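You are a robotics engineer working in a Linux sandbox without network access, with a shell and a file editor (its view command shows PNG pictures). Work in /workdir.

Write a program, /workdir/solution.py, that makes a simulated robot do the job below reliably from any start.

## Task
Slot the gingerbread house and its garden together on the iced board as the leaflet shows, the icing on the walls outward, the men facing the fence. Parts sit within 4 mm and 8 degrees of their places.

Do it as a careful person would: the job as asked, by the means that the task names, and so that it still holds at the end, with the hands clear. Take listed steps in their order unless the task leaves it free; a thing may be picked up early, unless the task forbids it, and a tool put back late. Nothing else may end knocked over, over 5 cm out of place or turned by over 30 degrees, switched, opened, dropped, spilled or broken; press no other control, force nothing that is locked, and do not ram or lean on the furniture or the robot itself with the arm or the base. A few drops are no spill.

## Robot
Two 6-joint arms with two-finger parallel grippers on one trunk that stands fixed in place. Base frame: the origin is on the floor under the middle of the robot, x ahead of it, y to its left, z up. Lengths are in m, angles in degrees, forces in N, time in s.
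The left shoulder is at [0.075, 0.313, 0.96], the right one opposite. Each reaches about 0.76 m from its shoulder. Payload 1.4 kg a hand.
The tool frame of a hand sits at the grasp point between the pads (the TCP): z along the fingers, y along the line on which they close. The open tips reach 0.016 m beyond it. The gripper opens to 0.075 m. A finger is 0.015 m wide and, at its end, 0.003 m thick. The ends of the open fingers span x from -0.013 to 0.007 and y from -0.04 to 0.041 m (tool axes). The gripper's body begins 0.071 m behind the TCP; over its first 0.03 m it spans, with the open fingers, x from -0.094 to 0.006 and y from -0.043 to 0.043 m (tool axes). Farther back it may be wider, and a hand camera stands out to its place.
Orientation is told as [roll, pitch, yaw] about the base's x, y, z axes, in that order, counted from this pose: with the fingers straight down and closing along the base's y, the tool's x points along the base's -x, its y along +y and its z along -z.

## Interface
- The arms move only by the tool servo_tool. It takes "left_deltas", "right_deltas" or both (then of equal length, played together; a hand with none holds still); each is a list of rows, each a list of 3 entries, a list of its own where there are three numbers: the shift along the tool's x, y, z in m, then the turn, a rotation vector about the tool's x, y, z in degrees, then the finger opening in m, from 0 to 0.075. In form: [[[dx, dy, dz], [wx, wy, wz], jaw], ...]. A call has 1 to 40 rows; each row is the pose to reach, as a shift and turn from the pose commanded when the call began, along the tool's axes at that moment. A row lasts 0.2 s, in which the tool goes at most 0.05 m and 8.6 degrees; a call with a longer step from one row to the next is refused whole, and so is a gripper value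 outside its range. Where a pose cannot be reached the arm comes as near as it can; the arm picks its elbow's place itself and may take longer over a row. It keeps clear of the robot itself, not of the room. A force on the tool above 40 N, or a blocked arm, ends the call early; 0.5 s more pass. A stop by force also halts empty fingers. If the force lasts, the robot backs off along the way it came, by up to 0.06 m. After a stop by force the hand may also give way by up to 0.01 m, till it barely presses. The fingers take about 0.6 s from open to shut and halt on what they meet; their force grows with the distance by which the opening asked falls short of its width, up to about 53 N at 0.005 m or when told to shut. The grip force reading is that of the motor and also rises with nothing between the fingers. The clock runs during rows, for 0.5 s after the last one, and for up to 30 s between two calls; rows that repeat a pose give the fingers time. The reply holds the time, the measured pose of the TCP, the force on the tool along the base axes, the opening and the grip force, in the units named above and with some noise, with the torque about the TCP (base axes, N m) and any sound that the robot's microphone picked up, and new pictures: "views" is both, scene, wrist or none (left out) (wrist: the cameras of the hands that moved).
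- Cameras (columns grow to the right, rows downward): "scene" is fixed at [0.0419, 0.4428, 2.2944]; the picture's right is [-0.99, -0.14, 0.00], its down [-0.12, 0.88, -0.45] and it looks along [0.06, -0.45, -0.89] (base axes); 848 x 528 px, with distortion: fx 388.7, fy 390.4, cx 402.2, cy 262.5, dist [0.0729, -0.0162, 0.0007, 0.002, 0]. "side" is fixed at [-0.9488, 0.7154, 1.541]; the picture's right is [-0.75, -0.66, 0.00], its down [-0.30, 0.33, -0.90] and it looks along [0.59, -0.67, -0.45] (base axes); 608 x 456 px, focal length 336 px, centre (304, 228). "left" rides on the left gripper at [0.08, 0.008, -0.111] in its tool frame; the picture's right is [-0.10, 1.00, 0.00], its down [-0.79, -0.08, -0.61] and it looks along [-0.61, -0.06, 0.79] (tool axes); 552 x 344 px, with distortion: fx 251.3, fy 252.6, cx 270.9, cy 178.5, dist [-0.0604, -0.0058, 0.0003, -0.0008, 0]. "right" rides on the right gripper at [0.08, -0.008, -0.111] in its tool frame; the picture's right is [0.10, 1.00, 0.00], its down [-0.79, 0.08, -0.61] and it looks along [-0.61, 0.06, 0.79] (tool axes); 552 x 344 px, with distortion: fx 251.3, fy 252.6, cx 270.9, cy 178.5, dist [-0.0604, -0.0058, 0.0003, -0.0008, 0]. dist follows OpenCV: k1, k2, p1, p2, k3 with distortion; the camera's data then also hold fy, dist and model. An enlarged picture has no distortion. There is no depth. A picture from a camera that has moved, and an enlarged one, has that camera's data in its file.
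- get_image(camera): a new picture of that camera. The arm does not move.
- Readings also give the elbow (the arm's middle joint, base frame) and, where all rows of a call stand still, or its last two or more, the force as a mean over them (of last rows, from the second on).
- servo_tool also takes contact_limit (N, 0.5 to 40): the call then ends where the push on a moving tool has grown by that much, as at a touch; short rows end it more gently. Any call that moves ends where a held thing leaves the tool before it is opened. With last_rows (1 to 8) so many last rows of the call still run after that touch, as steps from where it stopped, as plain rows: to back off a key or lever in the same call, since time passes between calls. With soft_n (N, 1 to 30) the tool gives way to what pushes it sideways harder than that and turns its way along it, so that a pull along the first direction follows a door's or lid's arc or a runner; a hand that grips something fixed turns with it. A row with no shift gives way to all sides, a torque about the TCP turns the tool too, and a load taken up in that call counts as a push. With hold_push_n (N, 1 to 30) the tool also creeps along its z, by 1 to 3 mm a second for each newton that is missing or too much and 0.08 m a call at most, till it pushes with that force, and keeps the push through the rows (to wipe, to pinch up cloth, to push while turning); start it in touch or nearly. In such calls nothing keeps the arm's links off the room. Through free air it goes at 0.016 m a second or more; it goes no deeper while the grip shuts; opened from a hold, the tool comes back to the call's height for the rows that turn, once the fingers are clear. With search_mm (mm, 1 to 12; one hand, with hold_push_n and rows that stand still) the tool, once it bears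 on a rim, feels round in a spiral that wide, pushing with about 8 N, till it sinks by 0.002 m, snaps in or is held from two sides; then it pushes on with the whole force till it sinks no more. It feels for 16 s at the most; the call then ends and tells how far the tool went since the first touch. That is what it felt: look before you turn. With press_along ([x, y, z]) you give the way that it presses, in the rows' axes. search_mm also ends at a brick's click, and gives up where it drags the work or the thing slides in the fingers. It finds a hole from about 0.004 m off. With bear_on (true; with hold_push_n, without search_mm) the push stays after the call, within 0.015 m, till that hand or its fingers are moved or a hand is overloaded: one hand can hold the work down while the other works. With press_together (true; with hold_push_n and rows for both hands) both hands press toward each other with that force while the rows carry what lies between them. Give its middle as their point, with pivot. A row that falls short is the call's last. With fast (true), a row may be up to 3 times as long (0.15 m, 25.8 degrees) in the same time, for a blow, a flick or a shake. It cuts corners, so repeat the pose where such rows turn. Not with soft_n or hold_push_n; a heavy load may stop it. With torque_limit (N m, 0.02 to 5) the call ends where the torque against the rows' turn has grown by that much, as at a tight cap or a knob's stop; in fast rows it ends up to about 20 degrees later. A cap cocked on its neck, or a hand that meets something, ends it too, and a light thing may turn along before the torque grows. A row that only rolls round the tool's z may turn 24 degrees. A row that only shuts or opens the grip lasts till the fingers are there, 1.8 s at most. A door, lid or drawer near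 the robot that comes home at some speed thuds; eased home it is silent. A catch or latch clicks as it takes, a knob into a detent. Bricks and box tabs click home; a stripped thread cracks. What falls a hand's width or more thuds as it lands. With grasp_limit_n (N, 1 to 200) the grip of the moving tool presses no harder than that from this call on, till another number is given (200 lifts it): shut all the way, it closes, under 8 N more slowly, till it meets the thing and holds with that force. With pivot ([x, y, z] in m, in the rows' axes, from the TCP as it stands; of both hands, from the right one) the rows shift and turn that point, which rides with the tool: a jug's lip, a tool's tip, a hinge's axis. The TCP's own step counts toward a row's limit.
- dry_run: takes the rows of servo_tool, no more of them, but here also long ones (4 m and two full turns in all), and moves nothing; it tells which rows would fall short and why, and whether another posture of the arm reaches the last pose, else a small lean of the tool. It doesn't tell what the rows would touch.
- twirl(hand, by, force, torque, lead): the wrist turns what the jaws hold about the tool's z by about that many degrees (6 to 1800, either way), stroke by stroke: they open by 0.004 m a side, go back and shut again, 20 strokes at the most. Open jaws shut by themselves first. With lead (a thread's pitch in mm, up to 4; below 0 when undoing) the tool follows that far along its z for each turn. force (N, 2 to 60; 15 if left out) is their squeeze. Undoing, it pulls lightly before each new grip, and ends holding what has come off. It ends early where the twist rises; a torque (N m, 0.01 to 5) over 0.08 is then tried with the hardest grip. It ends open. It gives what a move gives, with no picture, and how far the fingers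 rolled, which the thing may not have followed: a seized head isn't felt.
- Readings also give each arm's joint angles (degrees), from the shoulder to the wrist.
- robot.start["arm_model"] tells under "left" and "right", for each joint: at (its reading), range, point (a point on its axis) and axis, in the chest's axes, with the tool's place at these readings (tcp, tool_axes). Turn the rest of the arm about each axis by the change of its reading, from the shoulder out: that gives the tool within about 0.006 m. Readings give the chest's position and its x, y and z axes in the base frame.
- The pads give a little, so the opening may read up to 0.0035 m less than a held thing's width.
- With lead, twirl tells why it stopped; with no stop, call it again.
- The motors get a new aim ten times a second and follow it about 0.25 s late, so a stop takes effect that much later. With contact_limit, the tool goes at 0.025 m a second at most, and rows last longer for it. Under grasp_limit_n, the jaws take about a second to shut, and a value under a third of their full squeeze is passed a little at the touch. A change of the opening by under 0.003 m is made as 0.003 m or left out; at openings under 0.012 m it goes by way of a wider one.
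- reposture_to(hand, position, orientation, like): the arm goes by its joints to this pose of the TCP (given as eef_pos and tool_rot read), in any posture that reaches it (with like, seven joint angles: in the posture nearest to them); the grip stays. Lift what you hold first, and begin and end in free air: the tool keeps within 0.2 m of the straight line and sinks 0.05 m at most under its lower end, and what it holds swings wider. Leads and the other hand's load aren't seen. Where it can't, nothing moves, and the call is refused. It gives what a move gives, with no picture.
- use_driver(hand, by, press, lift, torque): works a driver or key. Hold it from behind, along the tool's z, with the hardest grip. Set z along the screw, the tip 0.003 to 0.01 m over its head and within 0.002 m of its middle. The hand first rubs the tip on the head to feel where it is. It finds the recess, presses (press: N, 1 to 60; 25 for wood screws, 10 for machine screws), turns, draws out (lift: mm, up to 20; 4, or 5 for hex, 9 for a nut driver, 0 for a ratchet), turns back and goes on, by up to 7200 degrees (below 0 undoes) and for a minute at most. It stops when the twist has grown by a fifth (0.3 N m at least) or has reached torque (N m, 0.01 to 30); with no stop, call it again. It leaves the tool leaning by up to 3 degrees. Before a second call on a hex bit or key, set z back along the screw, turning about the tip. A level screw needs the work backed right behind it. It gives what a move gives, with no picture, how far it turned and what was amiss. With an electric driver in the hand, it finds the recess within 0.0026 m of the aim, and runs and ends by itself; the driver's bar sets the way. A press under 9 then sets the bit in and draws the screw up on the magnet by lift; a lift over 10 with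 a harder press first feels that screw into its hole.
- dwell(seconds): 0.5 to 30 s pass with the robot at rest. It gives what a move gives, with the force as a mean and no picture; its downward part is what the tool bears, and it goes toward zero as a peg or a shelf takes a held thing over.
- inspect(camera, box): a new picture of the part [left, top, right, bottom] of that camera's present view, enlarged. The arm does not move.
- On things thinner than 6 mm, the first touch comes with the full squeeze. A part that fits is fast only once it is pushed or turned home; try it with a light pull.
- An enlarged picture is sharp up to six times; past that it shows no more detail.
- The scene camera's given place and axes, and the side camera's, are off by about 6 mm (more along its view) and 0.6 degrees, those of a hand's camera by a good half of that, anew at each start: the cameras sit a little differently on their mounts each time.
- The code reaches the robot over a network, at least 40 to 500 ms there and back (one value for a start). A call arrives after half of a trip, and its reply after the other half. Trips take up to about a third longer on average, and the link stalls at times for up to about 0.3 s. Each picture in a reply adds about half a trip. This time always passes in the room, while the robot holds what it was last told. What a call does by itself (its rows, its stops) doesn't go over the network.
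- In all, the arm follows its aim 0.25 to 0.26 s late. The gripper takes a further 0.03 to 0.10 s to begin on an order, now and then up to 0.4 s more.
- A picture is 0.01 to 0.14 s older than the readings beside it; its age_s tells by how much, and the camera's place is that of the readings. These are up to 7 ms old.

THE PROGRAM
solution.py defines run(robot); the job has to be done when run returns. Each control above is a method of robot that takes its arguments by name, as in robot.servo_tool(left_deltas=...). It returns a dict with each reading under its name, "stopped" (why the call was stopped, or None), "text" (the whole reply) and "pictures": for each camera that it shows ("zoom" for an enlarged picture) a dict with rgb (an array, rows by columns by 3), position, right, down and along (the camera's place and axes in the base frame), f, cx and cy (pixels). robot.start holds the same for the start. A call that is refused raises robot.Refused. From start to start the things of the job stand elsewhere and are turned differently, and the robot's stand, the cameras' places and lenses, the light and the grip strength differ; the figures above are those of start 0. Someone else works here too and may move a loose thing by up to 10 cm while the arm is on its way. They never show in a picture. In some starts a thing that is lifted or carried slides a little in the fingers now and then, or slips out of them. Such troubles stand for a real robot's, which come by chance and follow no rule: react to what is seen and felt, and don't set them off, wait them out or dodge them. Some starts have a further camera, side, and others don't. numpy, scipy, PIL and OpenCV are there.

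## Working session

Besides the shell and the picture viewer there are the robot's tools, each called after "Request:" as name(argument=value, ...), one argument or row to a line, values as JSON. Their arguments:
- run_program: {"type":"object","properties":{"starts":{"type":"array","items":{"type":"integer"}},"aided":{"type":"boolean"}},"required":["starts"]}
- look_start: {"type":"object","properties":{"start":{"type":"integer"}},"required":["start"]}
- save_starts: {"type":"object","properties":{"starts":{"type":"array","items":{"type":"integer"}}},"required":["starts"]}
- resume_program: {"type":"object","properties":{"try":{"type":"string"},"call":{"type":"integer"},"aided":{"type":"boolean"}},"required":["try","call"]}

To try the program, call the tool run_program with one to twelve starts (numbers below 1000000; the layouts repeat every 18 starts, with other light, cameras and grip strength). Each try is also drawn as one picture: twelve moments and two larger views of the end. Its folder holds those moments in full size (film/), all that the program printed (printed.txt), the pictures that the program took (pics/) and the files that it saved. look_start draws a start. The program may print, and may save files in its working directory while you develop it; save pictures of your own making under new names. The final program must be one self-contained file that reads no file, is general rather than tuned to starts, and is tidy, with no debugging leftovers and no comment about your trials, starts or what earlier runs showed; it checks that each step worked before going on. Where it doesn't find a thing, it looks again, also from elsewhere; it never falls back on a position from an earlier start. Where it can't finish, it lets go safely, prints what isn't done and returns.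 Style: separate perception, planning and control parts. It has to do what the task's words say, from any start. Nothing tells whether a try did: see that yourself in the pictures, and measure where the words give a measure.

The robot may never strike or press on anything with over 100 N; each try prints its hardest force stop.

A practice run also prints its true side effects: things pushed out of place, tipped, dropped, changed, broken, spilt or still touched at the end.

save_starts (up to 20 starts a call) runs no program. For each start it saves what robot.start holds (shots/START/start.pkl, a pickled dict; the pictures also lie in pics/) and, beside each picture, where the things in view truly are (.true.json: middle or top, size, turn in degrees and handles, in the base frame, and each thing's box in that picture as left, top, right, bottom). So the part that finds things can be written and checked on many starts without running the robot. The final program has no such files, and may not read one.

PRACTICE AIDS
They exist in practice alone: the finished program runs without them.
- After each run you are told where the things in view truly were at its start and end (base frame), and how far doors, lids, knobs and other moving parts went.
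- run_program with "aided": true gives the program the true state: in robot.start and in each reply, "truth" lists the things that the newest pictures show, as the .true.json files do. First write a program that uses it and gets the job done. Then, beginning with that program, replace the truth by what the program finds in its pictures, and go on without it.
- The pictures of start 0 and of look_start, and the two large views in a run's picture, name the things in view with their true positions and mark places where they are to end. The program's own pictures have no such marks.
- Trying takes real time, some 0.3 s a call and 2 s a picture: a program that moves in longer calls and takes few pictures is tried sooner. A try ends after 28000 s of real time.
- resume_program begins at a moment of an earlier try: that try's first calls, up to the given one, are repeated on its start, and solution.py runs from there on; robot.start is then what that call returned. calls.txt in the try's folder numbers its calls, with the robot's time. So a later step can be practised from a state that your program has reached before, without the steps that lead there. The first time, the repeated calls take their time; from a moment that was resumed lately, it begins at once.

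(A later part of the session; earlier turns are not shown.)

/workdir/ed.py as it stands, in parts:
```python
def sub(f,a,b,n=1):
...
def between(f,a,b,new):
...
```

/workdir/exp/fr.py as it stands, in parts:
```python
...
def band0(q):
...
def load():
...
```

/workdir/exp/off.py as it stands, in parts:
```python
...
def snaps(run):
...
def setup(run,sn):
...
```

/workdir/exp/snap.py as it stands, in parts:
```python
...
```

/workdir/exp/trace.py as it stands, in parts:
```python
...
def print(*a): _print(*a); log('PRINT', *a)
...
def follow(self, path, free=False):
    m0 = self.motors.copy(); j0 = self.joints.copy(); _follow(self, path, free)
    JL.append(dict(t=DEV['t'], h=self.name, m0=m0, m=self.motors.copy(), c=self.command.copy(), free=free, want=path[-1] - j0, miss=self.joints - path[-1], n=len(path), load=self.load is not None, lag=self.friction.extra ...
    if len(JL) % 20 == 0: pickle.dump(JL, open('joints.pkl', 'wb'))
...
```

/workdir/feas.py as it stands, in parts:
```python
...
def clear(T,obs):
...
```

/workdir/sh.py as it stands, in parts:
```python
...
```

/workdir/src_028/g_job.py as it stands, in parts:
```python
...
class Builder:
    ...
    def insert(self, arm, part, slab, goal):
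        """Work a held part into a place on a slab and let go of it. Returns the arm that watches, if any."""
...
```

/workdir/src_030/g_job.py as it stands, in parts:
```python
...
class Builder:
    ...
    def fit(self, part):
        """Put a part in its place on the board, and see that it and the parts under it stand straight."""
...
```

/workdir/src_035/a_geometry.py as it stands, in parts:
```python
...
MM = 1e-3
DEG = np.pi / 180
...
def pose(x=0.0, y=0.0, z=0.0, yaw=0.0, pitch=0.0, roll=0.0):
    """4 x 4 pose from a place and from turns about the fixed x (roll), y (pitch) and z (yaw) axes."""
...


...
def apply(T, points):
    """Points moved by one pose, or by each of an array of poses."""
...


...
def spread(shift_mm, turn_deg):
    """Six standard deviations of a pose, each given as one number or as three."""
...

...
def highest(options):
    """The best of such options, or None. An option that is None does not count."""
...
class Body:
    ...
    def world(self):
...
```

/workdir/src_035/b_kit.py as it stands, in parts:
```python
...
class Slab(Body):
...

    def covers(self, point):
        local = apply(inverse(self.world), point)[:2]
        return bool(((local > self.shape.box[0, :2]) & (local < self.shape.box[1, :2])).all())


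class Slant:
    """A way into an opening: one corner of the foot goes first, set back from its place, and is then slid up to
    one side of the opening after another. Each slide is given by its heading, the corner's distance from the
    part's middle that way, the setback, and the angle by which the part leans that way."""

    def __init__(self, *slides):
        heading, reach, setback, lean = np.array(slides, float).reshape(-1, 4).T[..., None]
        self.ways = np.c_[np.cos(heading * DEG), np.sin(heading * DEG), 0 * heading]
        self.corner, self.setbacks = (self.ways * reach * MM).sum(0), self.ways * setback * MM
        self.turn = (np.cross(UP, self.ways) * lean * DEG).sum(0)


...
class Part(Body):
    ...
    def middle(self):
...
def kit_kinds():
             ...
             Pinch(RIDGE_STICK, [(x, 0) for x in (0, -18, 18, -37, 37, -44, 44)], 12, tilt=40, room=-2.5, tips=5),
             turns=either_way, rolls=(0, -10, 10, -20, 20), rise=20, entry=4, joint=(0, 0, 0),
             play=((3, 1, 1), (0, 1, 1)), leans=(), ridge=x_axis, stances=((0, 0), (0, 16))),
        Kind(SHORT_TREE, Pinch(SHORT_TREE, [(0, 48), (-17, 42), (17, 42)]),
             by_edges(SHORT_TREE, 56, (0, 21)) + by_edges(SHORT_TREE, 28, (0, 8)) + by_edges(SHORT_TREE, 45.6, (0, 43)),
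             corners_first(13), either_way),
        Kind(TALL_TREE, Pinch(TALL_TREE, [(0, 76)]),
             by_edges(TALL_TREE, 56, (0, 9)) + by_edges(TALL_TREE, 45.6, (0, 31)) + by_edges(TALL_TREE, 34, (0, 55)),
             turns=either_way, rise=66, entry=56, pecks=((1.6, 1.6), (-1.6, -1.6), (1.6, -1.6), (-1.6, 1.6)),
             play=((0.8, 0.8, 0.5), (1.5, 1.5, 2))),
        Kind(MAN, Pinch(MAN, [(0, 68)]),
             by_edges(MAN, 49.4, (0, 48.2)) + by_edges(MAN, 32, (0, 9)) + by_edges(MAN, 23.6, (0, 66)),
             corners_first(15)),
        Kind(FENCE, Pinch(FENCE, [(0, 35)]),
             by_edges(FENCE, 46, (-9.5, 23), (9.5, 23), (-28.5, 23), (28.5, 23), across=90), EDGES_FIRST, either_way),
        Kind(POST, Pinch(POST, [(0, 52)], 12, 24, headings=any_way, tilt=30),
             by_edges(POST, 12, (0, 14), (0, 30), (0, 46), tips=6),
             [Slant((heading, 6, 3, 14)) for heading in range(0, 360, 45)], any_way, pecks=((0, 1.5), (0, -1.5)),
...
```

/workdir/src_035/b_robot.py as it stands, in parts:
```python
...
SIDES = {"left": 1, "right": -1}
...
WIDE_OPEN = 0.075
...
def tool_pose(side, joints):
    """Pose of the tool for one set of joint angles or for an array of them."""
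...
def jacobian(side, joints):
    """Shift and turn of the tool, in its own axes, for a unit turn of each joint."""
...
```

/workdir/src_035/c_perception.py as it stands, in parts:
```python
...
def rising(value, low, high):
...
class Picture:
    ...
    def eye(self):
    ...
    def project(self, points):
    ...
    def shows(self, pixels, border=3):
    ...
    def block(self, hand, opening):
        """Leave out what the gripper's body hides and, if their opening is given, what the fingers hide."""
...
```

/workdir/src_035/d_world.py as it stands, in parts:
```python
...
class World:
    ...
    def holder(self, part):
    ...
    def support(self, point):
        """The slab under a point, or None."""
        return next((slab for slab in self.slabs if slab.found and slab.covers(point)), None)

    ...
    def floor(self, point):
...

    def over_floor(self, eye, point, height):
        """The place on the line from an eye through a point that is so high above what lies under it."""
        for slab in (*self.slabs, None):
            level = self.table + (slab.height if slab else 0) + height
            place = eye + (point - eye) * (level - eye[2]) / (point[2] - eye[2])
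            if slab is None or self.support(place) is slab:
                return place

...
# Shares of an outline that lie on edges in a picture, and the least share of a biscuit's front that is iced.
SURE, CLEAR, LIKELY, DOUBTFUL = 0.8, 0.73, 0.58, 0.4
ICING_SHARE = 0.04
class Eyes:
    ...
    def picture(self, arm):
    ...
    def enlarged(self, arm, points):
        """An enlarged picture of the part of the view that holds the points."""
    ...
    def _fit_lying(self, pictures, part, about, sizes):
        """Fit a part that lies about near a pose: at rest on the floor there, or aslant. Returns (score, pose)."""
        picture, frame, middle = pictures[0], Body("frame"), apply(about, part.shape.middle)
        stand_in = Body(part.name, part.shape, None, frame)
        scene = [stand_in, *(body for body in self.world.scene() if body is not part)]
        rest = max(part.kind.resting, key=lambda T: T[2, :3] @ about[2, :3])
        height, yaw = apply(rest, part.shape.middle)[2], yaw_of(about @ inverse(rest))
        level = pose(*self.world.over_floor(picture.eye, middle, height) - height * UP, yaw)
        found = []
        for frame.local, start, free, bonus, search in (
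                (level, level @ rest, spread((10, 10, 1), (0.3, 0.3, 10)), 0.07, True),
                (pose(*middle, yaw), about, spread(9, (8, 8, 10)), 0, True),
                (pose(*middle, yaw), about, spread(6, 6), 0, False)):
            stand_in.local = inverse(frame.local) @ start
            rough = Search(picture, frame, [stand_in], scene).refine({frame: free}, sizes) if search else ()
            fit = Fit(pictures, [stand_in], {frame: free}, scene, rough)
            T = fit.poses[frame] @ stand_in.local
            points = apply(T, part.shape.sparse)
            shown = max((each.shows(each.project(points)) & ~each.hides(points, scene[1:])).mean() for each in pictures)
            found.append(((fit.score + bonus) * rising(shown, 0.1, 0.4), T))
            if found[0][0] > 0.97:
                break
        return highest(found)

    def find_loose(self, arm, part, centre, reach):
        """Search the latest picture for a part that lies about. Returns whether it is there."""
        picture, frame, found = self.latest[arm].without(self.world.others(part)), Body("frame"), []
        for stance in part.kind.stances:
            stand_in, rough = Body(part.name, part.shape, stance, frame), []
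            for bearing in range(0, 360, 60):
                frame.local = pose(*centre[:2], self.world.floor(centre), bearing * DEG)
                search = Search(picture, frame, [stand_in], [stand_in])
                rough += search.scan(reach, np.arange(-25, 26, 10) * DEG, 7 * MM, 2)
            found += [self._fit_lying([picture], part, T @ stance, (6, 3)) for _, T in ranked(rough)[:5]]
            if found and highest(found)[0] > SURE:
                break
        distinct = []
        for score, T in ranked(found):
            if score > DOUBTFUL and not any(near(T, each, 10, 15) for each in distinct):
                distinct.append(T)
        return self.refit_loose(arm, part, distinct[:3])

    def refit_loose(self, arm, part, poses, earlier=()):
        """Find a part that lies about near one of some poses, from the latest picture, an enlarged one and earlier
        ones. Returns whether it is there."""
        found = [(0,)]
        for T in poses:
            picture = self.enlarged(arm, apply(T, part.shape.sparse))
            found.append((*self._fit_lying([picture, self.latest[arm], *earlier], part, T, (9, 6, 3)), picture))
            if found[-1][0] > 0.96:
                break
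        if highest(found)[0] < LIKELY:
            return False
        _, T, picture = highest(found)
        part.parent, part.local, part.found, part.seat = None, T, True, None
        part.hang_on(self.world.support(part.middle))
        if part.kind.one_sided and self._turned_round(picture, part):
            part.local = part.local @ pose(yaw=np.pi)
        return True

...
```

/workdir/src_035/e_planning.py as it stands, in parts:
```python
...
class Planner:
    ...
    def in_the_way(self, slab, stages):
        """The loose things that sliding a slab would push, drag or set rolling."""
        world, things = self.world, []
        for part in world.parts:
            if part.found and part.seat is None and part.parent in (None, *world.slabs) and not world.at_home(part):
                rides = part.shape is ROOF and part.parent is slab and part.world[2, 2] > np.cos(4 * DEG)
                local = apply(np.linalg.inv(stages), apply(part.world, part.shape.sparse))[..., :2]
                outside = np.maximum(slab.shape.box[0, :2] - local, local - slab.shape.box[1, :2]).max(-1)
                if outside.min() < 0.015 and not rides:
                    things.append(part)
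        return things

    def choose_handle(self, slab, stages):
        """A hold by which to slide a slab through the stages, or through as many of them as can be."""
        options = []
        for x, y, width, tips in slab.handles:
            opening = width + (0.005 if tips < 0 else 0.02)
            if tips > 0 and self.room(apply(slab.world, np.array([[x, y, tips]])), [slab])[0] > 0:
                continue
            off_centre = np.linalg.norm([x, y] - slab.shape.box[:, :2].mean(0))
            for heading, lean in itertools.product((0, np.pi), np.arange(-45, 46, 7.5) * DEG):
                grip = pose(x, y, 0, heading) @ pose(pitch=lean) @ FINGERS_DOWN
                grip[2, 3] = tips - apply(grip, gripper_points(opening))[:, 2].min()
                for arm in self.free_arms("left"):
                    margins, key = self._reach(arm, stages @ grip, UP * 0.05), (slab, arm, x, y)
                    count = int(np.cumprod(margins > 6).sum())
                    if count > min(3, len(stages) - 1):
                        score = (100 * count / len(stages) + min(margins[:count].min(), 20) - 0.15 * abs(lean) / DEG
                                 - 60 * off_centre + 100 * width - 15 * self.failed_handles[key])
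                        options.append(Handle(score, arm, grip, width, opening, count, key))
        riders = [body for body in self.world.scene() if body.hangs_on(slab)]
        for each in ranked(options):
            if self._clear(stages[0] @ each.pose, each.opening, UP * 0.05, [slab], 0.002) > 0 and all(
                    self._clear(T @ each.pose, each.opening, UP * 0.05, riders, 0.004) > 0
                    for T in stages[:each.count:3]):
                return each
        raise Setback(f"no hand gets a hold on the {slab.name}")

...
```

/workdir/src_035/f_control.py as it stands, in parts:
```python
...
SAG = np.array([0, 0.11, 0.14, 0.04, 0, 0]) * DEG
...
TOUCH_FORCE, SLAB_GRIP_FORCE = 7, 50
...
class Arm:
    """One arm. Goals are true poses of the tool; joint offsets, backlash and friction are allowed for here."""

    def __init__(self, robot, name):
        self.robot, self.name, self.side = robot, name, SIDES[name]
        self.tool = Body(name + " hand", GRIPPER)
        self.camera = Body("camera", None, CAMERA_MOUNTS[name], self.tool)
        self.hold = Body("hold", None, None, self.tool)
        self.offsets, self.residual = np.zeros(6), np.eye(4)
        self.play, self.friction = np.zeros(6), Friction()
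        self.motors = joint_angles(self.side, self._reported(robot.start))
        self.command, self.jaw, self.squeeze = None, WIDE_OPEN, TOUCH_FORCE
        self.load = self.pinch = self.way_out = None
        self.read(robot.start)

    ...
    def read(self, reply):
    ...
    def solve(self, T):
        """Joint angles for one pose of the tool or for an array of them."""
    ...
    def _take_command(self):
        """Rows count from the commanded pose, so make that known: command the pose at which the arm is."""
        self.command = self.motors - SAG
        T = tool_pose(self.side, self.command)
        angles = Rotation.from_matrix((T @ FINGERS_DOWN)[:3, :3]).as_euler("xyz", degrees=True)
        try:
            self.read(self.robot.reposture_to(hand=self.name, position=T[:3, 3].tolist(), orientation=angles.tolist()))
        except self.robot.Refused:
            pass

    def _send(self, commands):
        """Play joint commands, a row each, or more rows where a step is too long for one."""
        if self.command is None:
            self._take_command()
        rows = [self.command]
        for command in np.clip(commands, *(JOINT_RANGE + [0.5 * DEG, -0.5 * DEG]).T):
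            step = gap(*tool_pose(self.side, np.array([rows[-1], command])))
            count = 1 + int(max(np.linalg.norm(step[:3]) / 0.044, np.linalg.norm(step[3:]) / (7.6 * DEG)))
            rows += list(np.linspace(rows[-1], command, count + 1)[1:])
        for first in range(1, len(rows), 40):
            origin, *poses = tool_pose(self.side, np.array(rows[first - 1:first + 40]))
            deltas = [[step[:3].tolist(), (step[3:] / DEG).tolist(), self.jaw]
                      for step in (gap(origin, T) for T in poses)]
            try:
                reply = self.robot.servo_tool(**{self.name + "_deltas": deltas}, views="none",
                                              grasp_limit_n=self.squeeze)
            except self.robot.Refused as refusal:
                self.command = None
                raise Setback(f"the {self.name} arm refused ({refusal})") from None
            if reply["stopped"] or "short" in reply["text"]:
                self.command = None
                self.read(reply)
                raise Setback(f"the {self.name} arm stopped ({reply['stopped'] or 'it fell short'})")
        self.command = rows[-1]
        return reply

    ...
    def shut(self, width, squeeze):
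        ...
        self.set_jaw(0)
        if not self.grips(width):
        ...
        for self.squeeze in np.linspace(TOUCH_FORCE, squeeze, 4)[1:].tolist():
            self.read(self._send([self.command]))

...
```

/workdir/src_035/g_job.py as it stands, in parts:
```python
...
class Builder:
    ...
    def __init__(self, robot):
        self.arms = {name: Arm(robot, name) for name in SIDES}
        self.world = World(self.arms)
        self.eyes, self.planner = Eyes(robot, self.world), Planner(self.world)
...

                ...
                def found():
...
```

```bash
cd /workdir && sed -n 75,100p src/b_robot.py && cat > /tmp/f2.py <<'E'
import sys; sys.path.insert(0,'/workdir/exp')
from fr import *
D=load()
def slopes(side,q):
    T=tool_pose(side,q); R=T[:3,:3]; p=T[:3,3]-[.3,.3*side,.9]
    K=np.array([[0,-p[2],p[1]],[p[2],0,-p[0]],[-p[1],p[0],0]])
    A=np.block([[R.T,-R.T@K],[np.zeros((3,3)),R.T]])
    return np.linalg.solve(jacobian(side,q),A)
tot={}
for k,J in D.items():
    A=[];Y=[];I=[]
    for j in J:
        if j['free']:
            ok=(j['way']!=0)&((j['n']>4)|(j['moved']*j['way']>.1*DEG))
            A.append(np.c_[np.eye(6),np.diag(j['way']),slopes(SIDES[k[1]],j['m'])][ok]); Y.append((j['y']-j['way']*band0(j['m']))[ok]); I.append(np.arange(6)[ok])
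    A=np.vstack(A);Y=np.concatenate(Y);I=np.concatenate(I); out=[]
    for nm,c in (('b+e',np.arange(12)),('xi+e',np.arange(6,18)),('all',np.arange(18))):
        x=np.linalg.lstsq(A[:,c],Y,rcond=None)[0]; r=(Y-A[:,c]@x)/DEG; out.append('%s %.2f'%(nm,r.std())); tot.setdefault(nm,[]).append([r[I==i].std() for i in range(6)])
        if nm=='xi+e': xi=x[6:]
    print(k[0][4:],k[1][0],*out,'xi',np.r_[xi[:3]/MM,xi[3:]/DEG])
for k,v in tot.items(): print(k,np.mean(v,0))
E
OMP_NUM_THREADS=1 python /tmp/f2.py
```

```text
def joint_margin(joints):
    """Degrees by which the joints keep off their stops, and the elbow off the straight arm."""
    stops = np.minimum(joints - JOINT_RANGE[:, 0], JOINT_RANGE[:, 1] - joints).min(-1)
    return np.minimum(stops, (joints[..., 2] - FOREARM_BEND) / 2 - 6 * DEG) / DEG


def jacobian(side, joints):
    """Shift and turn of the tool, in its own axes, for a unit turn of each joint."""
    here = tool_pose(side, joints)
    return np.array([gap(here, T) for T in tool_pose(side, joints + np.eye(6) * 1e-5)]).T / 1e-5


# A finger (mm, tool frame): the x of its flat front, its thickness by z, and the x of its back by z.
FINGER_FRONT, FINGER_END = 5.4, 13.7
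FINGER_THICKNESS = [(2.9, FINGER_END), (2.9, 12), (7.6, -14), (14.4, -30), (22.7, -50), (23.3, -58), (23.3, -66)]
FINGER_BACK = [(-6.6, FINGER_END), (-9.4, 10), (-18.1, 0), (-27.9, -15), (-37.4, -30), (-48.5, -45), (-72, -55),
               (-94, -66)]


def finger_shape(side):
    """The two faces of a finger that make its outline for the hand's camera, with its pad at y = 0."""
    front = [(0, -66), (0, FINGER_END), *((side * y, z) for y, z in FINGER_THICKNESS)]
    pad = [(FINGER_FRONT, -66), (FINGER_FRONT, FINGER_END), *FINGER_BACK]
    return Shape(Prism(front, [], "x", FINGER_FRONT - 0.2, FINGER_FRONT, BLACK),
                 Prism(pad, [], "y", min(0, side * 0.2), max(0, side * 0.2), BLACK))

start108 r b+e 0.25 xi+e 0.25 all 0.25 xi [ 0.55  0.29  0.41  0.05 -0.03  0.00]
start108 l b+e 0.26 xi+e 0.26 all 0.25 xi [ 0.31 -0.21  0.33 -0.03 -0.01 -0.03]
start109 r b+e 0.24 xi+e 0.24 all 0.24 xi [ 0.60  0.50 -0.26  0.08 -0.14  0.02]
start109 l b+e 0.27 xi+e 0.27 all 0.27 xi [ 0.84 -0.12  0.58 -0.06  0.01  0.05]
start114 r b+e 0.32 xi+e 0.32 all 0.32 xi [-0.06  0.43  0.51  0.05 -0.07  0.13]
start114 l b+e 0.33 xi+e 0.32 all 0.32 xi [ 1.38 -0.09  0.49 -0.05 -0.14  0.03]
start116 r b+e 0.26 xi+e 0.26 all 0.25 xi [ 0.41 -0.66  0.27  0.03 -0.06  0.02]
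start116 l b+e 0.27 xi+e 0.27 all 0.26 xi [ 0.29  0.27  0.60 -0.10 -0.16  0.09]
start117 r b+e 0.25 xi+e 0.25 all 0.25 xi [ 0.74  0.05 -0.19  0.03 -0.13 -0.06]
start117 l b+e 0.27 xi+e 0.27 all 0.26 xi [ 0.63 -0.48  0.22 -0.12 -0.12  0.03]
start118 r b+e 0.32 xi+e 0.32 all 0.32 xi [ 0.16 -0.16  0.12  0.01  0.02 -0.00]
start118 l b+e 0.31 xi+e 0.31 all 0.31 xi [ 0.33 -0.14  0.59 -0.07 -0.07 -0.08]
start120 r b+e 0.24 xi+e 0.24 all 0.24 xi [ 0.14 -0.16 -0.05  0.03 -0.10  0.03]
start120 l b+e 0.22 xi+e 0.22 all 0.22 xi [ 0.09 -0.08  0.15 -0.06 -0.09  0.03]
start121 r b+e 0.26 xi+e 0.25 all 0.25 xi [-0.03 -0.58  0.14 -0.01 -0.07  0.01]
start121 l b+e 0.29 xi+e 0.28 all 0.28 xi [ 0.85 -0.49  0.18 -0.03 -0.11  0.09]
start123 r b+e 0.22 xi+e 0.22 all 0.22 xi [ 0.35 -0.13  0.01  0.00 -0.10 -0.00]
start123 l b+e 0.22 xi+e 0.21 all 0.21 xi [-0.21 -0.62  0.23 -0.07 -0.08  0.06]
start14 r b+e 0.41 xi+e 0.28 all 0.27 xi [-3.21  0.63  0.96 -0.17  0.34 -0.44]
start14 l b+e 0.26 xi+e 0.25 all 0.25 xi [ 0.12 -0.30  0.28 -0.02 -0.05  0.04]
start2 r b+e 0.28 xi+e 0.27 all 0.27 xi [ 0.72 -0.13  0.65 -0.06 -0.06 -0.01]
start2 l b+e 0.34 xi+e 0.33 all 0.33 xi [-0.53 -0.11  0.44 -0.05 -0.08  0.01]
start4 r b+e 0.48 xi+e 0.37 all 0.36 xi [-1.94 -0.18  0.53 -0.44  0.20 -0.70]
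start4 l b+e 0.31 xi+e 0.31 all 0.30 xi [ 0.04 -0.31  0.32 -0.12  0.01  0.10]
start200 r b+e 0.24 xi+e 0.24 all 0.24 xi [ 0.27  0.29  0.43  0.06 -0.10 -0.03]
start200 l b+e 0.22 xi+e 0.22 all 0.22 xi [ 0.19 -0.09 -0.27 -0.04 -0.08  0.04]
start201 r b+e 0.31 xi+e 0.31 all 0.30 xi [-0.09  0.30  0.93  0.05 -0.06 -0.02]
start201 l b+e 0.31 xi+e 0.30 all 0.30 xi [ 0.19 -0.57  0.08 -0.10 -0.08  0.05]
start202 r b+e 0.20 xi+e 0.20 all 0.20 xi [ 0.45  0.26  0.18  0.02 -0.15 -0.03]
start202 l b+e 0.21 xi+e 0.21 all 0.21 xi [ 0.57 -0.26  0.37 -0.05 -0.11 -0.02]
start203 r b+e 0.24 xi+e 0.23 all 0.23 xi [ 0.47 -0.04  0.09  0.11 -0.11  0.02]
start203 l b+e 0.25 xi+e 0.24 all 0.24 xi [ 0.33 -0.30 -0.03 -0.07 -0.11  0.07]
start204 r b+e 0.24 xi+e 0.25 all 0.24 xi [ 0.08  0.26  0.10 -0.01 -0.16  0.04]
start204 l b+e 0.24 xi+e 0.23 all 0.23 xi [ 0.67  0.22  1.19 -0.05 -0.15  0.05]
start205 r b+e 0.24 xi+e 0.24 all 0.24 xi [ 0.29  0.10  0.62  0.04 -0.09  0.09]
start205 l b+e 0.27 xi+e 0.26 all 0.26 xi [-0.25 -0.39  0.42 -0.04 -0.12 -0.04]
start206 r b+e 0.29 xi+e 0.29 all 0.28 xi [ 0.17  0.00 -0.43  0.07 -0.10 -0.03]
start206 l b+e 0.32 xi+e 0.32 all 0.31 xi [ 0.24  0.12  0.28 -0.08 -0.10 -0.02]
start209 r b+e 0.27 xi+e 0.27 all 0.27 xi [ 0.47  0.13  0.59  0.06 -0.01  0.03]
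start209 l b+e 0.25 xi+e 0.24 all 0.24 xi [ 0.84  0.08  0.06 -0.05 -0.09 -0.01]
start211 r b+e 0.25 xi+e 0.25 all 0.24 xi [ 0.31  0.12 -0.10  0.07 -0.07 -0.04]
start211 l b+e 0.30 xi+e 0.30 all 0.30 xi [ 0.55  0.48  0.46  0.01 -0.04  0.12]
start212 r b+e 0.26 xi+e 0.26 all 0.26 xi [ 0.86 -0.03  0.20  0.05 -0.10 -0.01]
start212 l b+e 0.26 xi+e 0.26 all 0.26 xi [ 0.57 -0.05  0.57 -0.09 -0.09 -0.01]
start214 r b+e 0.22 xi+e 0.21 all 0.21 xi [ 0.84 -0.23  0.15  0.07 -0.13  0.01]
start214 l b+e 0.21 xi+e 0.21 all 0.21 xi [ 0.23 -0.45  0.37 -0.08 -0.12 -0.07]
start215 r b+e 0.31 xi+e 0.31 all 0.30 xi [ 0.17  0.15  0.75  0.04 -0.05  0.01]
start215 l b+e 0.30 xi+e 0.30 all 0.29 xi [ 0.23  0.25  0.32  0.01 -0.13  0.07]
start316 r b+e 0.28 xi+e 0.28 all 0.28 xi [ 0.49  0.35 -0.41  0.11 -0.07 -0.02]
start316 l b+e 0.31 xi+e 0.31 all 0.30 xi [-0.15 -0.36 -0.16 -0.10 -0.13  0.07]
start318 r b+e 0.24 xi+e 0.24 all 0.24 xi [ 0.58  0.13  0.48  0.02 -0.12  0.03]
start318 l b+e 0.39 xi+e 0.36 all 0.35 xi [ 0.11  1.69  3.02  0.44 -0.47 -0.10]
start326 r b+e 0.27 xi+e 0.27 all 0.26 xi [-0.20 -0.51  0.47  0.10 -0.04 -0.06]
start326 l b+e 0.27 xi+e 0.27 all 0.26 xi [-0.10 -0.14  0.12 -0.05  0.01 -0.02]
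start340 r b+e 0.20 xi+e 0.19 all 0.19 xi [ 0.24  0.45  0.14  0.06 -0.14 -0.04]
start340 l b+e 0.20 xi+e 0.20 all 0.20 xi [ 0.48 -0.22  0.50 -0.09 -0.09  0.02]
b+e [ 0.19  0.27  0.37  0.30  0.21  0.24]
xi+e [ 0.18  0.26  0.36  0.29  0.21  0.23]
all [ 0.18  0.25  0.35  0.29  0.21  0.23]
```

```bash
cd /workdir && cat > /tmp/f3.py <<'E'
import sys; sys.path.insert(0,'/workdir/exp')
from fr import *
D=load()
def slopes(side,q):
    T=tool_pose(side,q); R=T[:3,:3]; p=T[:3,3]-[.3,.3*side,.9]
    K=np.array([[0,-p[2],p[1]],[p[2],0,-p[0]],[-p[1],p[0],0]])
    A=np.block([[R.T,-R.T@K],[np.zeros((3,3)),R.T]])
    return np.linalg.solve(jacobian(side,q),A)
for k in (('033_start14','right'),('033_start4','right'),('036_start318','left')):
    J=[j for j in D[k] if j['free']]; print(k)
    for i in range(0,len(J)-6,12):
        A=[];Y=[]
        for j in J[i:i+12]:
            ok=(j['way']!=0)&((j['n']>4)|(j['moved']*j['way']>.1*DEG))
            A.append(slopes(SIDES[k[1]],j['m'])[ok]); Y.append((j['y']-j['way']*(band0(j['m'])+D[k][-1]['lag'][:,1]))[ok])
        x=np.linalg.lstsq(np.vstack(A),np.concatenate(Y),rcond=None)[0]
        print('  %4.0f'%J[i]['t'],np.r_[x[:3]/MM,x[3:]/DEG])
E
OMP_NUM_THREADS=1 python /tmp/f3.py; for r in 033_start14 033_start4 036_start318; do echo $r; grep -E 'TEXT|stopped|refused' runs/$r/log.txt | cut -c1-220 | head; grep reposture runs/$r/calls.txt; done
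```

```text
('033_start14', 'right')
     9 [ 0.40 -0.36  0.11 -0.07 -0.00 -0.08]
    80 [-3.23  0.24  1.37 -0.19  0.30 -0.39]
   481 [-3.04  0.32  1.61 -0.26  0.23 -0.53]
   609 [-4.56  0.56  0.79 -0.31  0.58 -0.54]
   679 [-4.05  0.53  1.35 -0.26  0.39 -0.61]
   781 [-3.68  0.98  1.83 -0.31  0.27 -0.55]
   839 [-3.65  0.78  1.25 -0.17  0.45 -0.47]
('033_start4', 'right')
    10 [ 1.48  0.69  0.37  0.02 -0.28 -0.01]
   164 [-1.49 -1.67  0.33 -0.51  0.21 -0.29]
   416 [-1.93  0.87  0.15 -0.32  0.11 -0.76]
   630 [-2.33 -0.01  0.78 -0.58  0.20 -1.02]
   858 [-2.17  0.33  0.33 -0.39  0.22 -0.88]
  1017 [-2.81 -0.71  0.98 -0.62  0.31 -0.65]
  1174 [-1.64 -0.80  1.38 -0.61  0.09 -0.93]
  1416 [-2.60 -0.76  0.74 -0.58  0.22 -0.79]
  1617 [-1.29  0.10  0.96 -0.48  0.21 -0.82]
  1726 [-1.00 -0.23  0.51 -0.36  0.11 -1.00]
  1828 [-1.59 -0.00  0.54 -0.50  0.18 -0.72]
('036_start318', 'left')
    15 [-0.06  0.16  0.51 -0.05 -0.08  0.08]
   231 [ 0.60  0.36  0.64  0.01 -0.16  0.01]
   491 [ 1.03 -0.46  1.87  0.10 -0.33 -0.13]
   724 [ 0.22  4.56  3.68  0.91 -0.58 -0.24]
   872 [-0.65  3.78  4.43  0.89 -0.47 -0.09]
  1064 [-0.26  2.15  5.01  0.78 -0.66 -0.16]
  1211 [-0.63  3.33  4.79  0.77 -0.61 -0.20]
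033_start14
  121     TEXT ['stopped in row 7 (left hand): the held thing left the tool; the commanded pose is now the measured one']
  123  PRINT door gable: the left arm stopped (stopped in row 7 (left hand): the held thing left the tool; the commanded pose is now the measured one)
1 5.9 s reposture_to
3 9.8 s reposture_to
70 123.5 s reposture_to
033_start4
  242      TEXT ['stopped in row 8 (left hand): the held thing left the tool; the commanded pose is now the measured one']
  245  PRINT door gable: the left arm stopped (stopped in row 8 (left hand): the held thing left the tool; the commanded pose is now the measured one)
1 6.1 s reposture_to
3 11.1 s reposture_to
120 245.9 s reposture_to
036_start318
  625      TEXT ['stopped in row 8 (right hand): the held thing left the tool; the commanded pose is now the measured one']
  628  PRINT right roof: the right arm stopped (stopped in row 8 (right hand): the held thing left the tool; the commanded pose is now the measured one)
1 7.4 s reposture_to
3 12.1 s reposture_to
311 628.6 s reposture_to
```

```bash
cd /workdir && cat ed.py && sed -n 75,229p src/a_geometry.py | grep -n -E 'def |class |self\.[a-z_]+ *(,|=)' | cut -c1-150
```

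```text
def sub(f,a,b,n=1):
    f='/workdir/src/'+f if '/' not in f else f
    s=open(f).read(); assert a in s,(f,a); open(f,'w').write(s.replace(a,b) if n==0 else s.replace(a,b,n))
def between(f,a,b,new):
    f='/workdir/src/'+f if '/' not in f else f
    s=open(f).read(); i=s.index(a); j=s.index(b,i+1) if b else len(s); open(f,'w').write(s[:i]+new+s[j:])
6:def yaw_of(T):
10:def wrap(angle):
14:def unit(v):
18:def spread(shift_mm, turn_deg):
23:def near(A, B, shift_mm=25, turn_deg=8):
27:def ranked(options):
32:def highest(options):
37:class Prism:
43:    def __init__(self, outline, holes, axis, low, high, colour):
44:        self.rings = [self._wound(outline, 1)] + [self._wound(hole, -1) for hole in holes]
45:        self.axes = self.AXES[axis]
46:        self.low, self.high, self.colour = low * MM, high * MM, colour
47:        self.starts = np.vstack(self.rings)
48:        self.sides = np.vstack([np.roll(ring, -1, 0) - ring for ring in self.rings])
49:        self.box = np.array([[*self.starts.min(0), self.low], [*self.starts.max(0), self.high]])
52:    def _wound(ring, sense):
58:    def edges(self):
66:                         for level, cap in ((self.low, -1), (self.high, 1))]
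72:    def _covers(self, flat):
80:    def hides(self, eye, points):
98:    def distance(self, points):
103:        flat = np.linalg.norm(rel - share[..., None] * self.sides, axis=2).min(1)
109:class Shape:
112:    def __init__(self, *prisms, spacing=1.0):
113:        self.prisms = prisms
125:        self.points, self.along, self.first, self.second = (rows[:, k:k + 3] for k in (0, 3, 6, 9))
126:        self.in_hole, self.to_corner, self.pitch = rows[:, 12] > 0, rows[:, 13], rows[:, 14]
127:        self.colours = np.array(colours)
129:        self.box = np.array([corners.min(0), corners.max(0)])
130:        self.middle, self.sparse = self.box.mean(0), self.points[::max(1, len(self.points) // 150)]
132:    def distance(self, points):
136:class Body:
141:    def __init__(self, name, shape=None, local=None, parent=None):
142:        self.name, self.shape, self.parent = name, shape, parent
143:        self.local = np.eye(4) if local is None else local
146:    def world(self):
149:    def hangs_on(self, other):
152:    def hang_on(self, parent):
155:        self.parent, self.local = parent, world if parent is None else inverse(parent.world) @ world
```

```bash
cd /workdir && cat > /tmp/e1.py <<'E'
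from ed import *
f='f_control.py'
sub(f,'''    """One arm. Goals are true poses of the tool; joint offsets, backlash and friction are allowed for here."""

    def __init__(self, robot, name):
        self.robot, self.name, self.side = robot, name, SIDES[name]
''','''    """One arm. Goals are true poses of the tool; joint offsets, backlash and friction are allowed for here.
    `told` holds the last command of each arm. The arms share it, as a stop of one cancels the commands of both."""

    def __init__(self, robot, name, told):
        self.robot, self.name, self.side, self.told = robot, name, SIDES[name], told
''')
sub(f,"        self.command, self.jaw, self.squeeze = None, WIDE_OPEN, TOUCH_FORCE\n","        self.jaw, self.squeeze = WIDE_OPEN, TOUCH_FORCE\n")
sub(f,'''        self.command = self.motors - SAG
        T = tool_pose(self.side, self.command)
''','''        self.told[self] = self.motors - SAG
        T = tool_pose(self.side, self.told[self])
''')
sub(f,'''        if self.command is None:
            self._take_command()
        rows = [self.command]
''','''        if self not in self.told:
            self._take_command()
        rows = [self.told[self]]
''')
sub(f,"                self.command = None\n","                self.told.clear()\n",0)
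sub(f,"        self.command = rows[-1]\n","        self.told[self] = rows[-1]\n")
sub(f,"self._send([self.command])","self._send([self.told[self]])",0)
f='g_job.py'
sub(f,"        self.arms = {name: Arm(robot, name) for name in SIDES}\n","        told = {}\n        self.arms = {name: Arm(robot, name, told) for name in SIDES}\n")
sub('/workdir/exp/trace.py',"c=self.command.copy()","c=self.told[self].copy()")

# slabs: plan-view distance
f='b_kit.py'
between(f,"    def covers(self, point):","\n\nclass Slant",'''    def outside(self, points, poses=None):
        """How far points are outside its outline, seen from above: where it lies, or at each of some poses."""
        local = apply(np.linalg.inv(self.world if poses is None else poses), points)[..., :2]
        return np.maximum(self.shape.box[0, :2] - local, local - self.shape.box[1, :2]).max(-1)
''')
sub(f,'''turns=either_way, rise=66, entry=56, pecks=((1.6, 1.6), (-1.6, -1.6), (1.6, -1.6), (-1.6, 1.6)),
''','''turns=either_way, rise=66, entry=56, pecks=((1.6, 1.6), (-1.6, -1.6), (1.6, -1.6), (-1.6, 1.6)),
''')
f='d_world.py'
sub(f,"slab.found and slab.covers(point))","slab.found and slab.outside(point) < 0)")
sub(f,'''    def over_floor(self''','''    def sunk(self, points):
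        """The share of the points that are well inside a slab."""
        return sum(np.mean((slab.outside(points) < -0.002) & (points[:, 2] < slab.world[2, 3] - 0.004))
                   for slab in self.slabs if slab.found)

    def over_floor(self''')
sub(f,'''            found.append(((fit.score + bonus) * rising(shown, 0.1, 0.4), T))
''','''            score = fit.score + bonus - 0.15 * rising(self.world.sunk(points), 0.03, 0.15)
            found.append((score * rising(shown, 0.1, 0.4), T))
''')
between(f,"        found = [(0,)]\n        for T in poses:","        part.parent, part.local, part.found, part.seat = None, T, True, None",'''        found = [(0,)]
        for T in poses:
            pictures = [self.enlarged(arm, apply(T, part.shape.sparse)), self.latest[arm], *earlier]
            found.append((*self._fit_lying(pictures, part, T, (9, 6, 3)), pictures))
            if found[-1][0] > PERFECT:
                break
        if DOUBTFUL < highest(found)[0] < PERFECT:
            found.append(self._fit_lengthwise(part, *highest(found)[1:]))
        if highest(found)[0] < LIKELY:
            return False
        _, T, (picture, *_) = highest(found)
''')
sub(f,'''    def find_loose(self''','''    def _fit_lengthwise(self, part, about, pictures):
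        """A long part fits nearly as well when shifted along itself, so try that. Returns (score, pose, pictures)."""
        along = np.eye(3)[np.ptp(part.shape.box, axis=0).argmax()]
        score, T = highest(self._fit_lying(pictures, part, about @ pose(*along * shift * MM), (6, 3))
                           for shift in (-45, -30, -15, 15, 30, 45))
        return score - 0.02, T, pictures

    def find_loose(self''')
sub(f,"if found[0][0] > 0.97:","if found[0][0] > PERFECT:")
sub(f,"SURE, CLEAR, LIKELY, DOUBTFUL = 0.8, 0.73, 0.58, 0.4","PERFECT, SURE, CLEAR, LIKELY, DOUBTFUL = 0.96, 0.8, 0.73, 0.58, 0.4")
f='e_planning.py'
sub(f,'''                local = apply(np.linalg.inv(stages), apply(part.world, part.shape.sparse))[..., :2]
                outside = np.maximum(slab.shape.box[0, :2] - local, local - slab.shape.box[1, :2]).max(-1)
                if outside.min() < 0.015 and not rides:
''','''                if slab.outside(apply(part.world, part.shape.sparse), stages).min() < 0.015 and not rides:
''')
sub(f,"np.array([[x, y, tips]])), [slab])[0] > 0:","np.array([[x, y, tips]])), [slab, *self.hands])[0] > 0:")
E
cp -r src src_035b_backup 2>/dev/null; rm -rf src_035b_backup; PYTHONPATH=. python /tmp/e1.py && grep -n "covers(\|\.command\b" src/*.py exp/*.py | cut -c1-140; sed -n 75,110p src/a_geometry.py
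```

```text
src/a_geometry.py:146:    def _covers(self, flat):
src/a_geometry.py:169:            hidden[hidden] = crosses | self._covers(first + run / 2)
src/a_geometry.py:178:        flat = np.where(self._covers(local[:, :2]), -flat, flat)
exp/e3.py:10:                if k % 11 == 5: arm.read(arm._send([arm.command] * 5)); JL[-1]['later'] = arm.motors.copy()
exp/e7.py:16:            before = arm.opening; arm.read(arm._send([arm.command]))
exp/e7.py:20:        arm.squeeze = f; arm.read(arm._send([arm.command])); out.append('%g:' % f); say(arm)
exp/e7.py:24:            arm.read(arm._send([arm.command]))
exp/e8.py:15:        arm.read(arm._send([arm.command] * n)); say(arm)
exp/e8.py:19:            arm.read(arm._send([arm.command]))
    out = T.copy()
    out[..., :3, 3] += shift
    return out


def yaw_of(T):
    return np.arctan2(T[1, 0], T[0, 0])


def wrap(angle):
    return (angle + np.pi) % (2 * np.pi) - np.pi


def unit(v):
    return v / np.maximum(np.linalg.norm(v, axis=-1, keepdims=True), 1e-12)


def spread(shift_mm, turn_deg):
    """Six standard deviations of a pose, each given as one number or as three."""
    return np.r_[np.ones(3) * shift_mm * MM, np.ones(3) * turn_deg * DEG]


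def near(A, B, shift_mm=25, turn_deg=8):
    return bool((np.abs(gap(A, B)) < spread(shift_mm, turn_deg)).all())


def ranked(options):
    """Options, each a tuple that begins with its score, from the best to the worst."""
    return sorted(options, key=lambda option: -option[0])


def highest(options):
    """The best of such options, or None. An option that is None does not count."""
    return max(filter(None, options), key=lambda option: option[0], default=None)
```

```bash
cd /workdir && cat > /tmp/t2.py <<'E'
exec(open('/workdir/exp/off.py').read())
np.set_printoptions(precision=0,suppress=True)
for run in sys.argv[1:]:
    run='/workdir/runs/'+run; S=[s for s in snaps(run) if s['tag']=='pic']; k=0
    for a,b in zip(S,S[1:]):
        if a['zoom'] or not b['zoom'] or 'file' not in a: continue
        B,arm=setup(run,b); W=B.world; st=W.parts[7]
        if not st.found or st.seat is not None or W.holder(st) or a['t']>300: continue
        B.eyes.robot.next[arm.name]=a['file']; pic=B.eyes.picture(arm)
        if np.linalg.norm(pic.eye-st.middle)>.3 or pic.shows(pic.project(apply(st.world,st.shape.sparse))).mean()<.8: continue
        T0=st.world; out=[]; t=time.time()
        for sh in (0,-32,32):
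            st.parent=None; st.local=T0@pose(x=sh*MM)
            ok=B.eyes.refit_loose(arm,st,[st.world])
            out.append('%s %s tilt %3.0f'%('T' if ok else 'F',(st.middle-T0[:3,3])@T0[:3,:3]/MM,np.arcsin(st.world[2,0])/DEG))
        print(run[-12:],'t%3.0f z%3.0f tilt%3.0f'%(a['t'],(T0[2,3]-W.table)/MM,np.arcsin(T0[2,0])/DEG),' | '.join(out),'%.0fs'%(time.time()-t),flush=True)
E
OMP_NUM_THREADS=1 timeout 550 python -u /tmp/t2.py 036_start340 034_start214 034_start215 036_start316 034_start201 034_start211 034_start200
```

```text
036_start340 t111 z  6 tilt  0 T [12. -1.  0.] tilt  -0 | T [11. -1.  1.] tilt   0 | T [11. -1.  0.] tilt  -0 3s
036_start340 t118 z 18 tilt -7 T [  5.   1. -11.] tilt   0 | T [  5.   1. -11.] tilt  -0 | T [  5.   1. -11.] tilt   0 2s
036_start340 t137 z  7 tilt  0 T [-1. -3. -0.] tilt  -0 | T [ 3. -3. -1.] tilt   0 | T [-1. -3. -0.] tilt  -0 3s
036_start340 t143 z 15 tilt -8 T [-0.  0.  2.] tilt -10 | T [ 2.  0. -8.] tilt  -0 | T [ 2.  0. -8.] tilt   0 3s
034_start214 t100 z 17 tilt -1 T [ -3.  -4. -11.] tilt   0 | T [1. 2. 2.] tilt  -3 | T [ -3.  -4. -10.] tilt   0 3s
034_start214 t111 z 20 tilt -6 T [ 1. -0.  2.] tilt -14 | T [ 26.  -1. -11.] tilt   0 | T [  5.  -0. -14.] tilt   0 3s
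034_start215 t110 z  6 tilt  0 T [0. 2. 8.] tilt   4 | T [ 1.  2. 10.] tilt   3 | T [0. 2. 7.] tilt   1 3s
034_start215 t116 z 16 tilt 10 T [ 3. -0.  4.] tilt  14 | T [ 4. -0. -0.] tilt  22 | T [ 5. -0.  1.] tilt  17 3s
```

```bash
cd /workdir && diff -rq src src_035; grep -n "told" src/*.py | cut -c1-150; python sh.py 036_start340 13 14 17 18
```

```text
Files src/b_kit.py and src_035/b_kit.py differ
Files src/d_world.py and src_035/d_world.py differ
Files src/e_planning.py and src_035/e_planning.py differ
Files src/f_control.py and src_035/f_control.py differ
Files src/g_job.py and src_035/g_job.py differ
src/f_control.py:41:    `told` holds the last command of each arm. The arms share it, as a stop of one cancels the commands of both."""
src/f_control.py:43:    def __init__(self, robot, name, told):
src/f_control.py:44:        self.robot, self.name, self.side, self.told = robot, name, SIDES[name], told
src/f_control.py:104:        self.told[self] = self.motors - SAG
src/f_control.py:105:        T = tool_pose(self.side, self.told[self])
src/f_control.py:114:        if self not in self.told:
src/f_control.py:116:        rows = [self.told[self]]
src/f_control.py:129:                self.told.clear()
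src/f_control.py:132:                self.told.clear()
src/f_control.py:135:        self.told[self] = rows[-1]
src/f_control.py:196:            self.read(self._send([self.told[self]]))
src/f_control.py:239:            self.read(self._send([self.told[self]]))
src/g_job.py:15:        told = {}
src/g_job.py:16:        self.arms = {name: Arm(robot, name, told) for name in SIDES}
```

View /workdir/v/a.png

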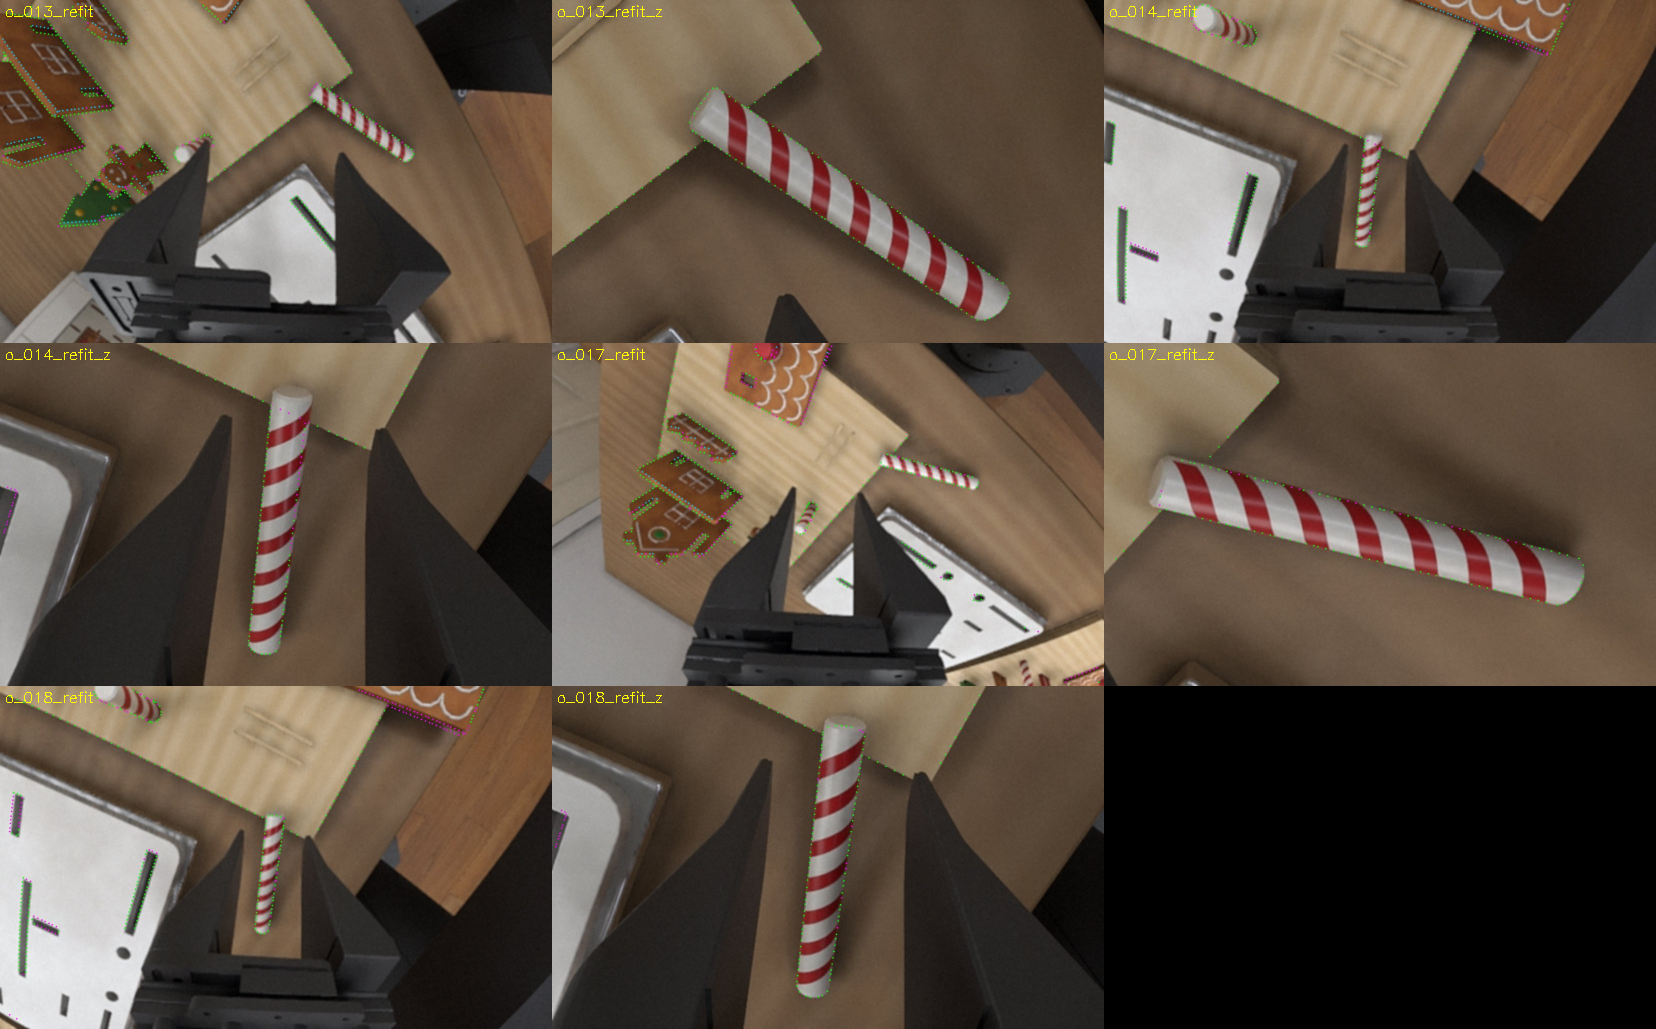

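```bash
cd /workdir && cat > /tmp/e2.py <<'E'
from ed import *
f='d_world.py'
sub(f,'''        """Fit a part that lies about near a pose: at rest on the floor there, or aslant. Returns (score, pose)."""
''','''        """Fit a part that lies about near a pose: at rest on the floor there, or propped up. One picture hardly tells
        these apart, so the first is favoured unless the second is known already. Returns (score, pose)."""
''')
sub(f,'''        found = []
        for frame.local, start, free, bonus, search in (
                (level, level @ rest, spread((10, 10, 1), (0.3, 0.3, 10)), 0.07, True),
''','''        propped, found = part.found and part.middle[2] > self.world.floor(part.middle) + height + 0.004, []
        for frame.local, start, free, bonus, search in (
                (level, level @ rest, spread((10, 10, 1), (0.3, 0.3, 10)), 0 if propped else 0.07, True),
''')
sub(f,"spread(6, 6), 0, False)):","spread(6, 6), 0.07 if propped else 0, False)):")
E
PYTHONPATH=. python /tmp/e2.py; (OMP_NUM_THREADS=1 timeout 500 python -u /tmp/t2.py 036_start340 034_start214 034_start215 036_start316 034_start201 > /tmp/a.out 2>&1 &  OMP_NUM_THREADS=1 timeout 500 python -u /tmp/t2.py 034_start211 034_start200 034_start203 034_start204 034_start206 034_start209 > /tmp/b.out 2>&1; wait); cat /tmp/a.out /tmp/b.out
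```

```text
036_start340 t111 z  6 tilt  0 T [12. -1.  0.] tilt  -0 | T [11. -1.  1.] tilt   0 | T [11. -1.  0.] tilt  -0 3s
036_start340 t118 z 18 tilt -7 T [-0.  1.  2.] tilt -10 | T [10.  1. -9.] tilt   0 | T [-0.  1.  1.] tilt  -9 3s
036_start340 t137 z  7 tilt  0 T [-1. -3. -0.] tilt  -0 | T [ 3. -3. -1.] tilt   0 | T [-1. -3. -0.] tilt  -0 3s
036_start340 t143 z 15 tilt -8 T [-0.  0.  2.] tilt -10 | T [-3.  0.  3.] tilt  -7 | T [ 2.  0. -8.] tilt   0 3s
034_start214 t100 z 17 tilt -1 T [-0.  1.  1.] tilt  -3 | T [-2.  2.  3.] tilt  -1 | T [-17.   1.   3.] tilt  -2 3s
034_start214 t111 z 20 tilt -6 T [-2. -0.  2.] tilt -11 | T [ 25.  -1. -10.] tilt  -0 | T [-2. -0.  3.] tilt -12 3s
034_start211 t102 z 23 tilt  0 T [-5. -1.  0.] tilt  -0 | T [-1. -1.  0.] tilt   0 | T [-5. -1.  0.] tilt  -0 3s
034_start211 t107 z 23 tilt -0 T [ 4.  1. -0.] tilt  -0 | T [ 3.  1. -0.] tilt  -0 | T [ 5.  1. -1.] tilt  -0 3s
034_start200 t123 z  7 tilt -0 T [-3.  0. -1.] tilt  -0 | T [-3.  0. -1.] tilt  -0 | T [ 1.  0. -1.] tilt   0 3s
034_start200 t158 z  8 tilt  0 T [-0.  0. -2.] tilt   0 | T [-0.  0. -2.] tilt   0 | T [-1.  0. -2.] tilt   0 2s
```

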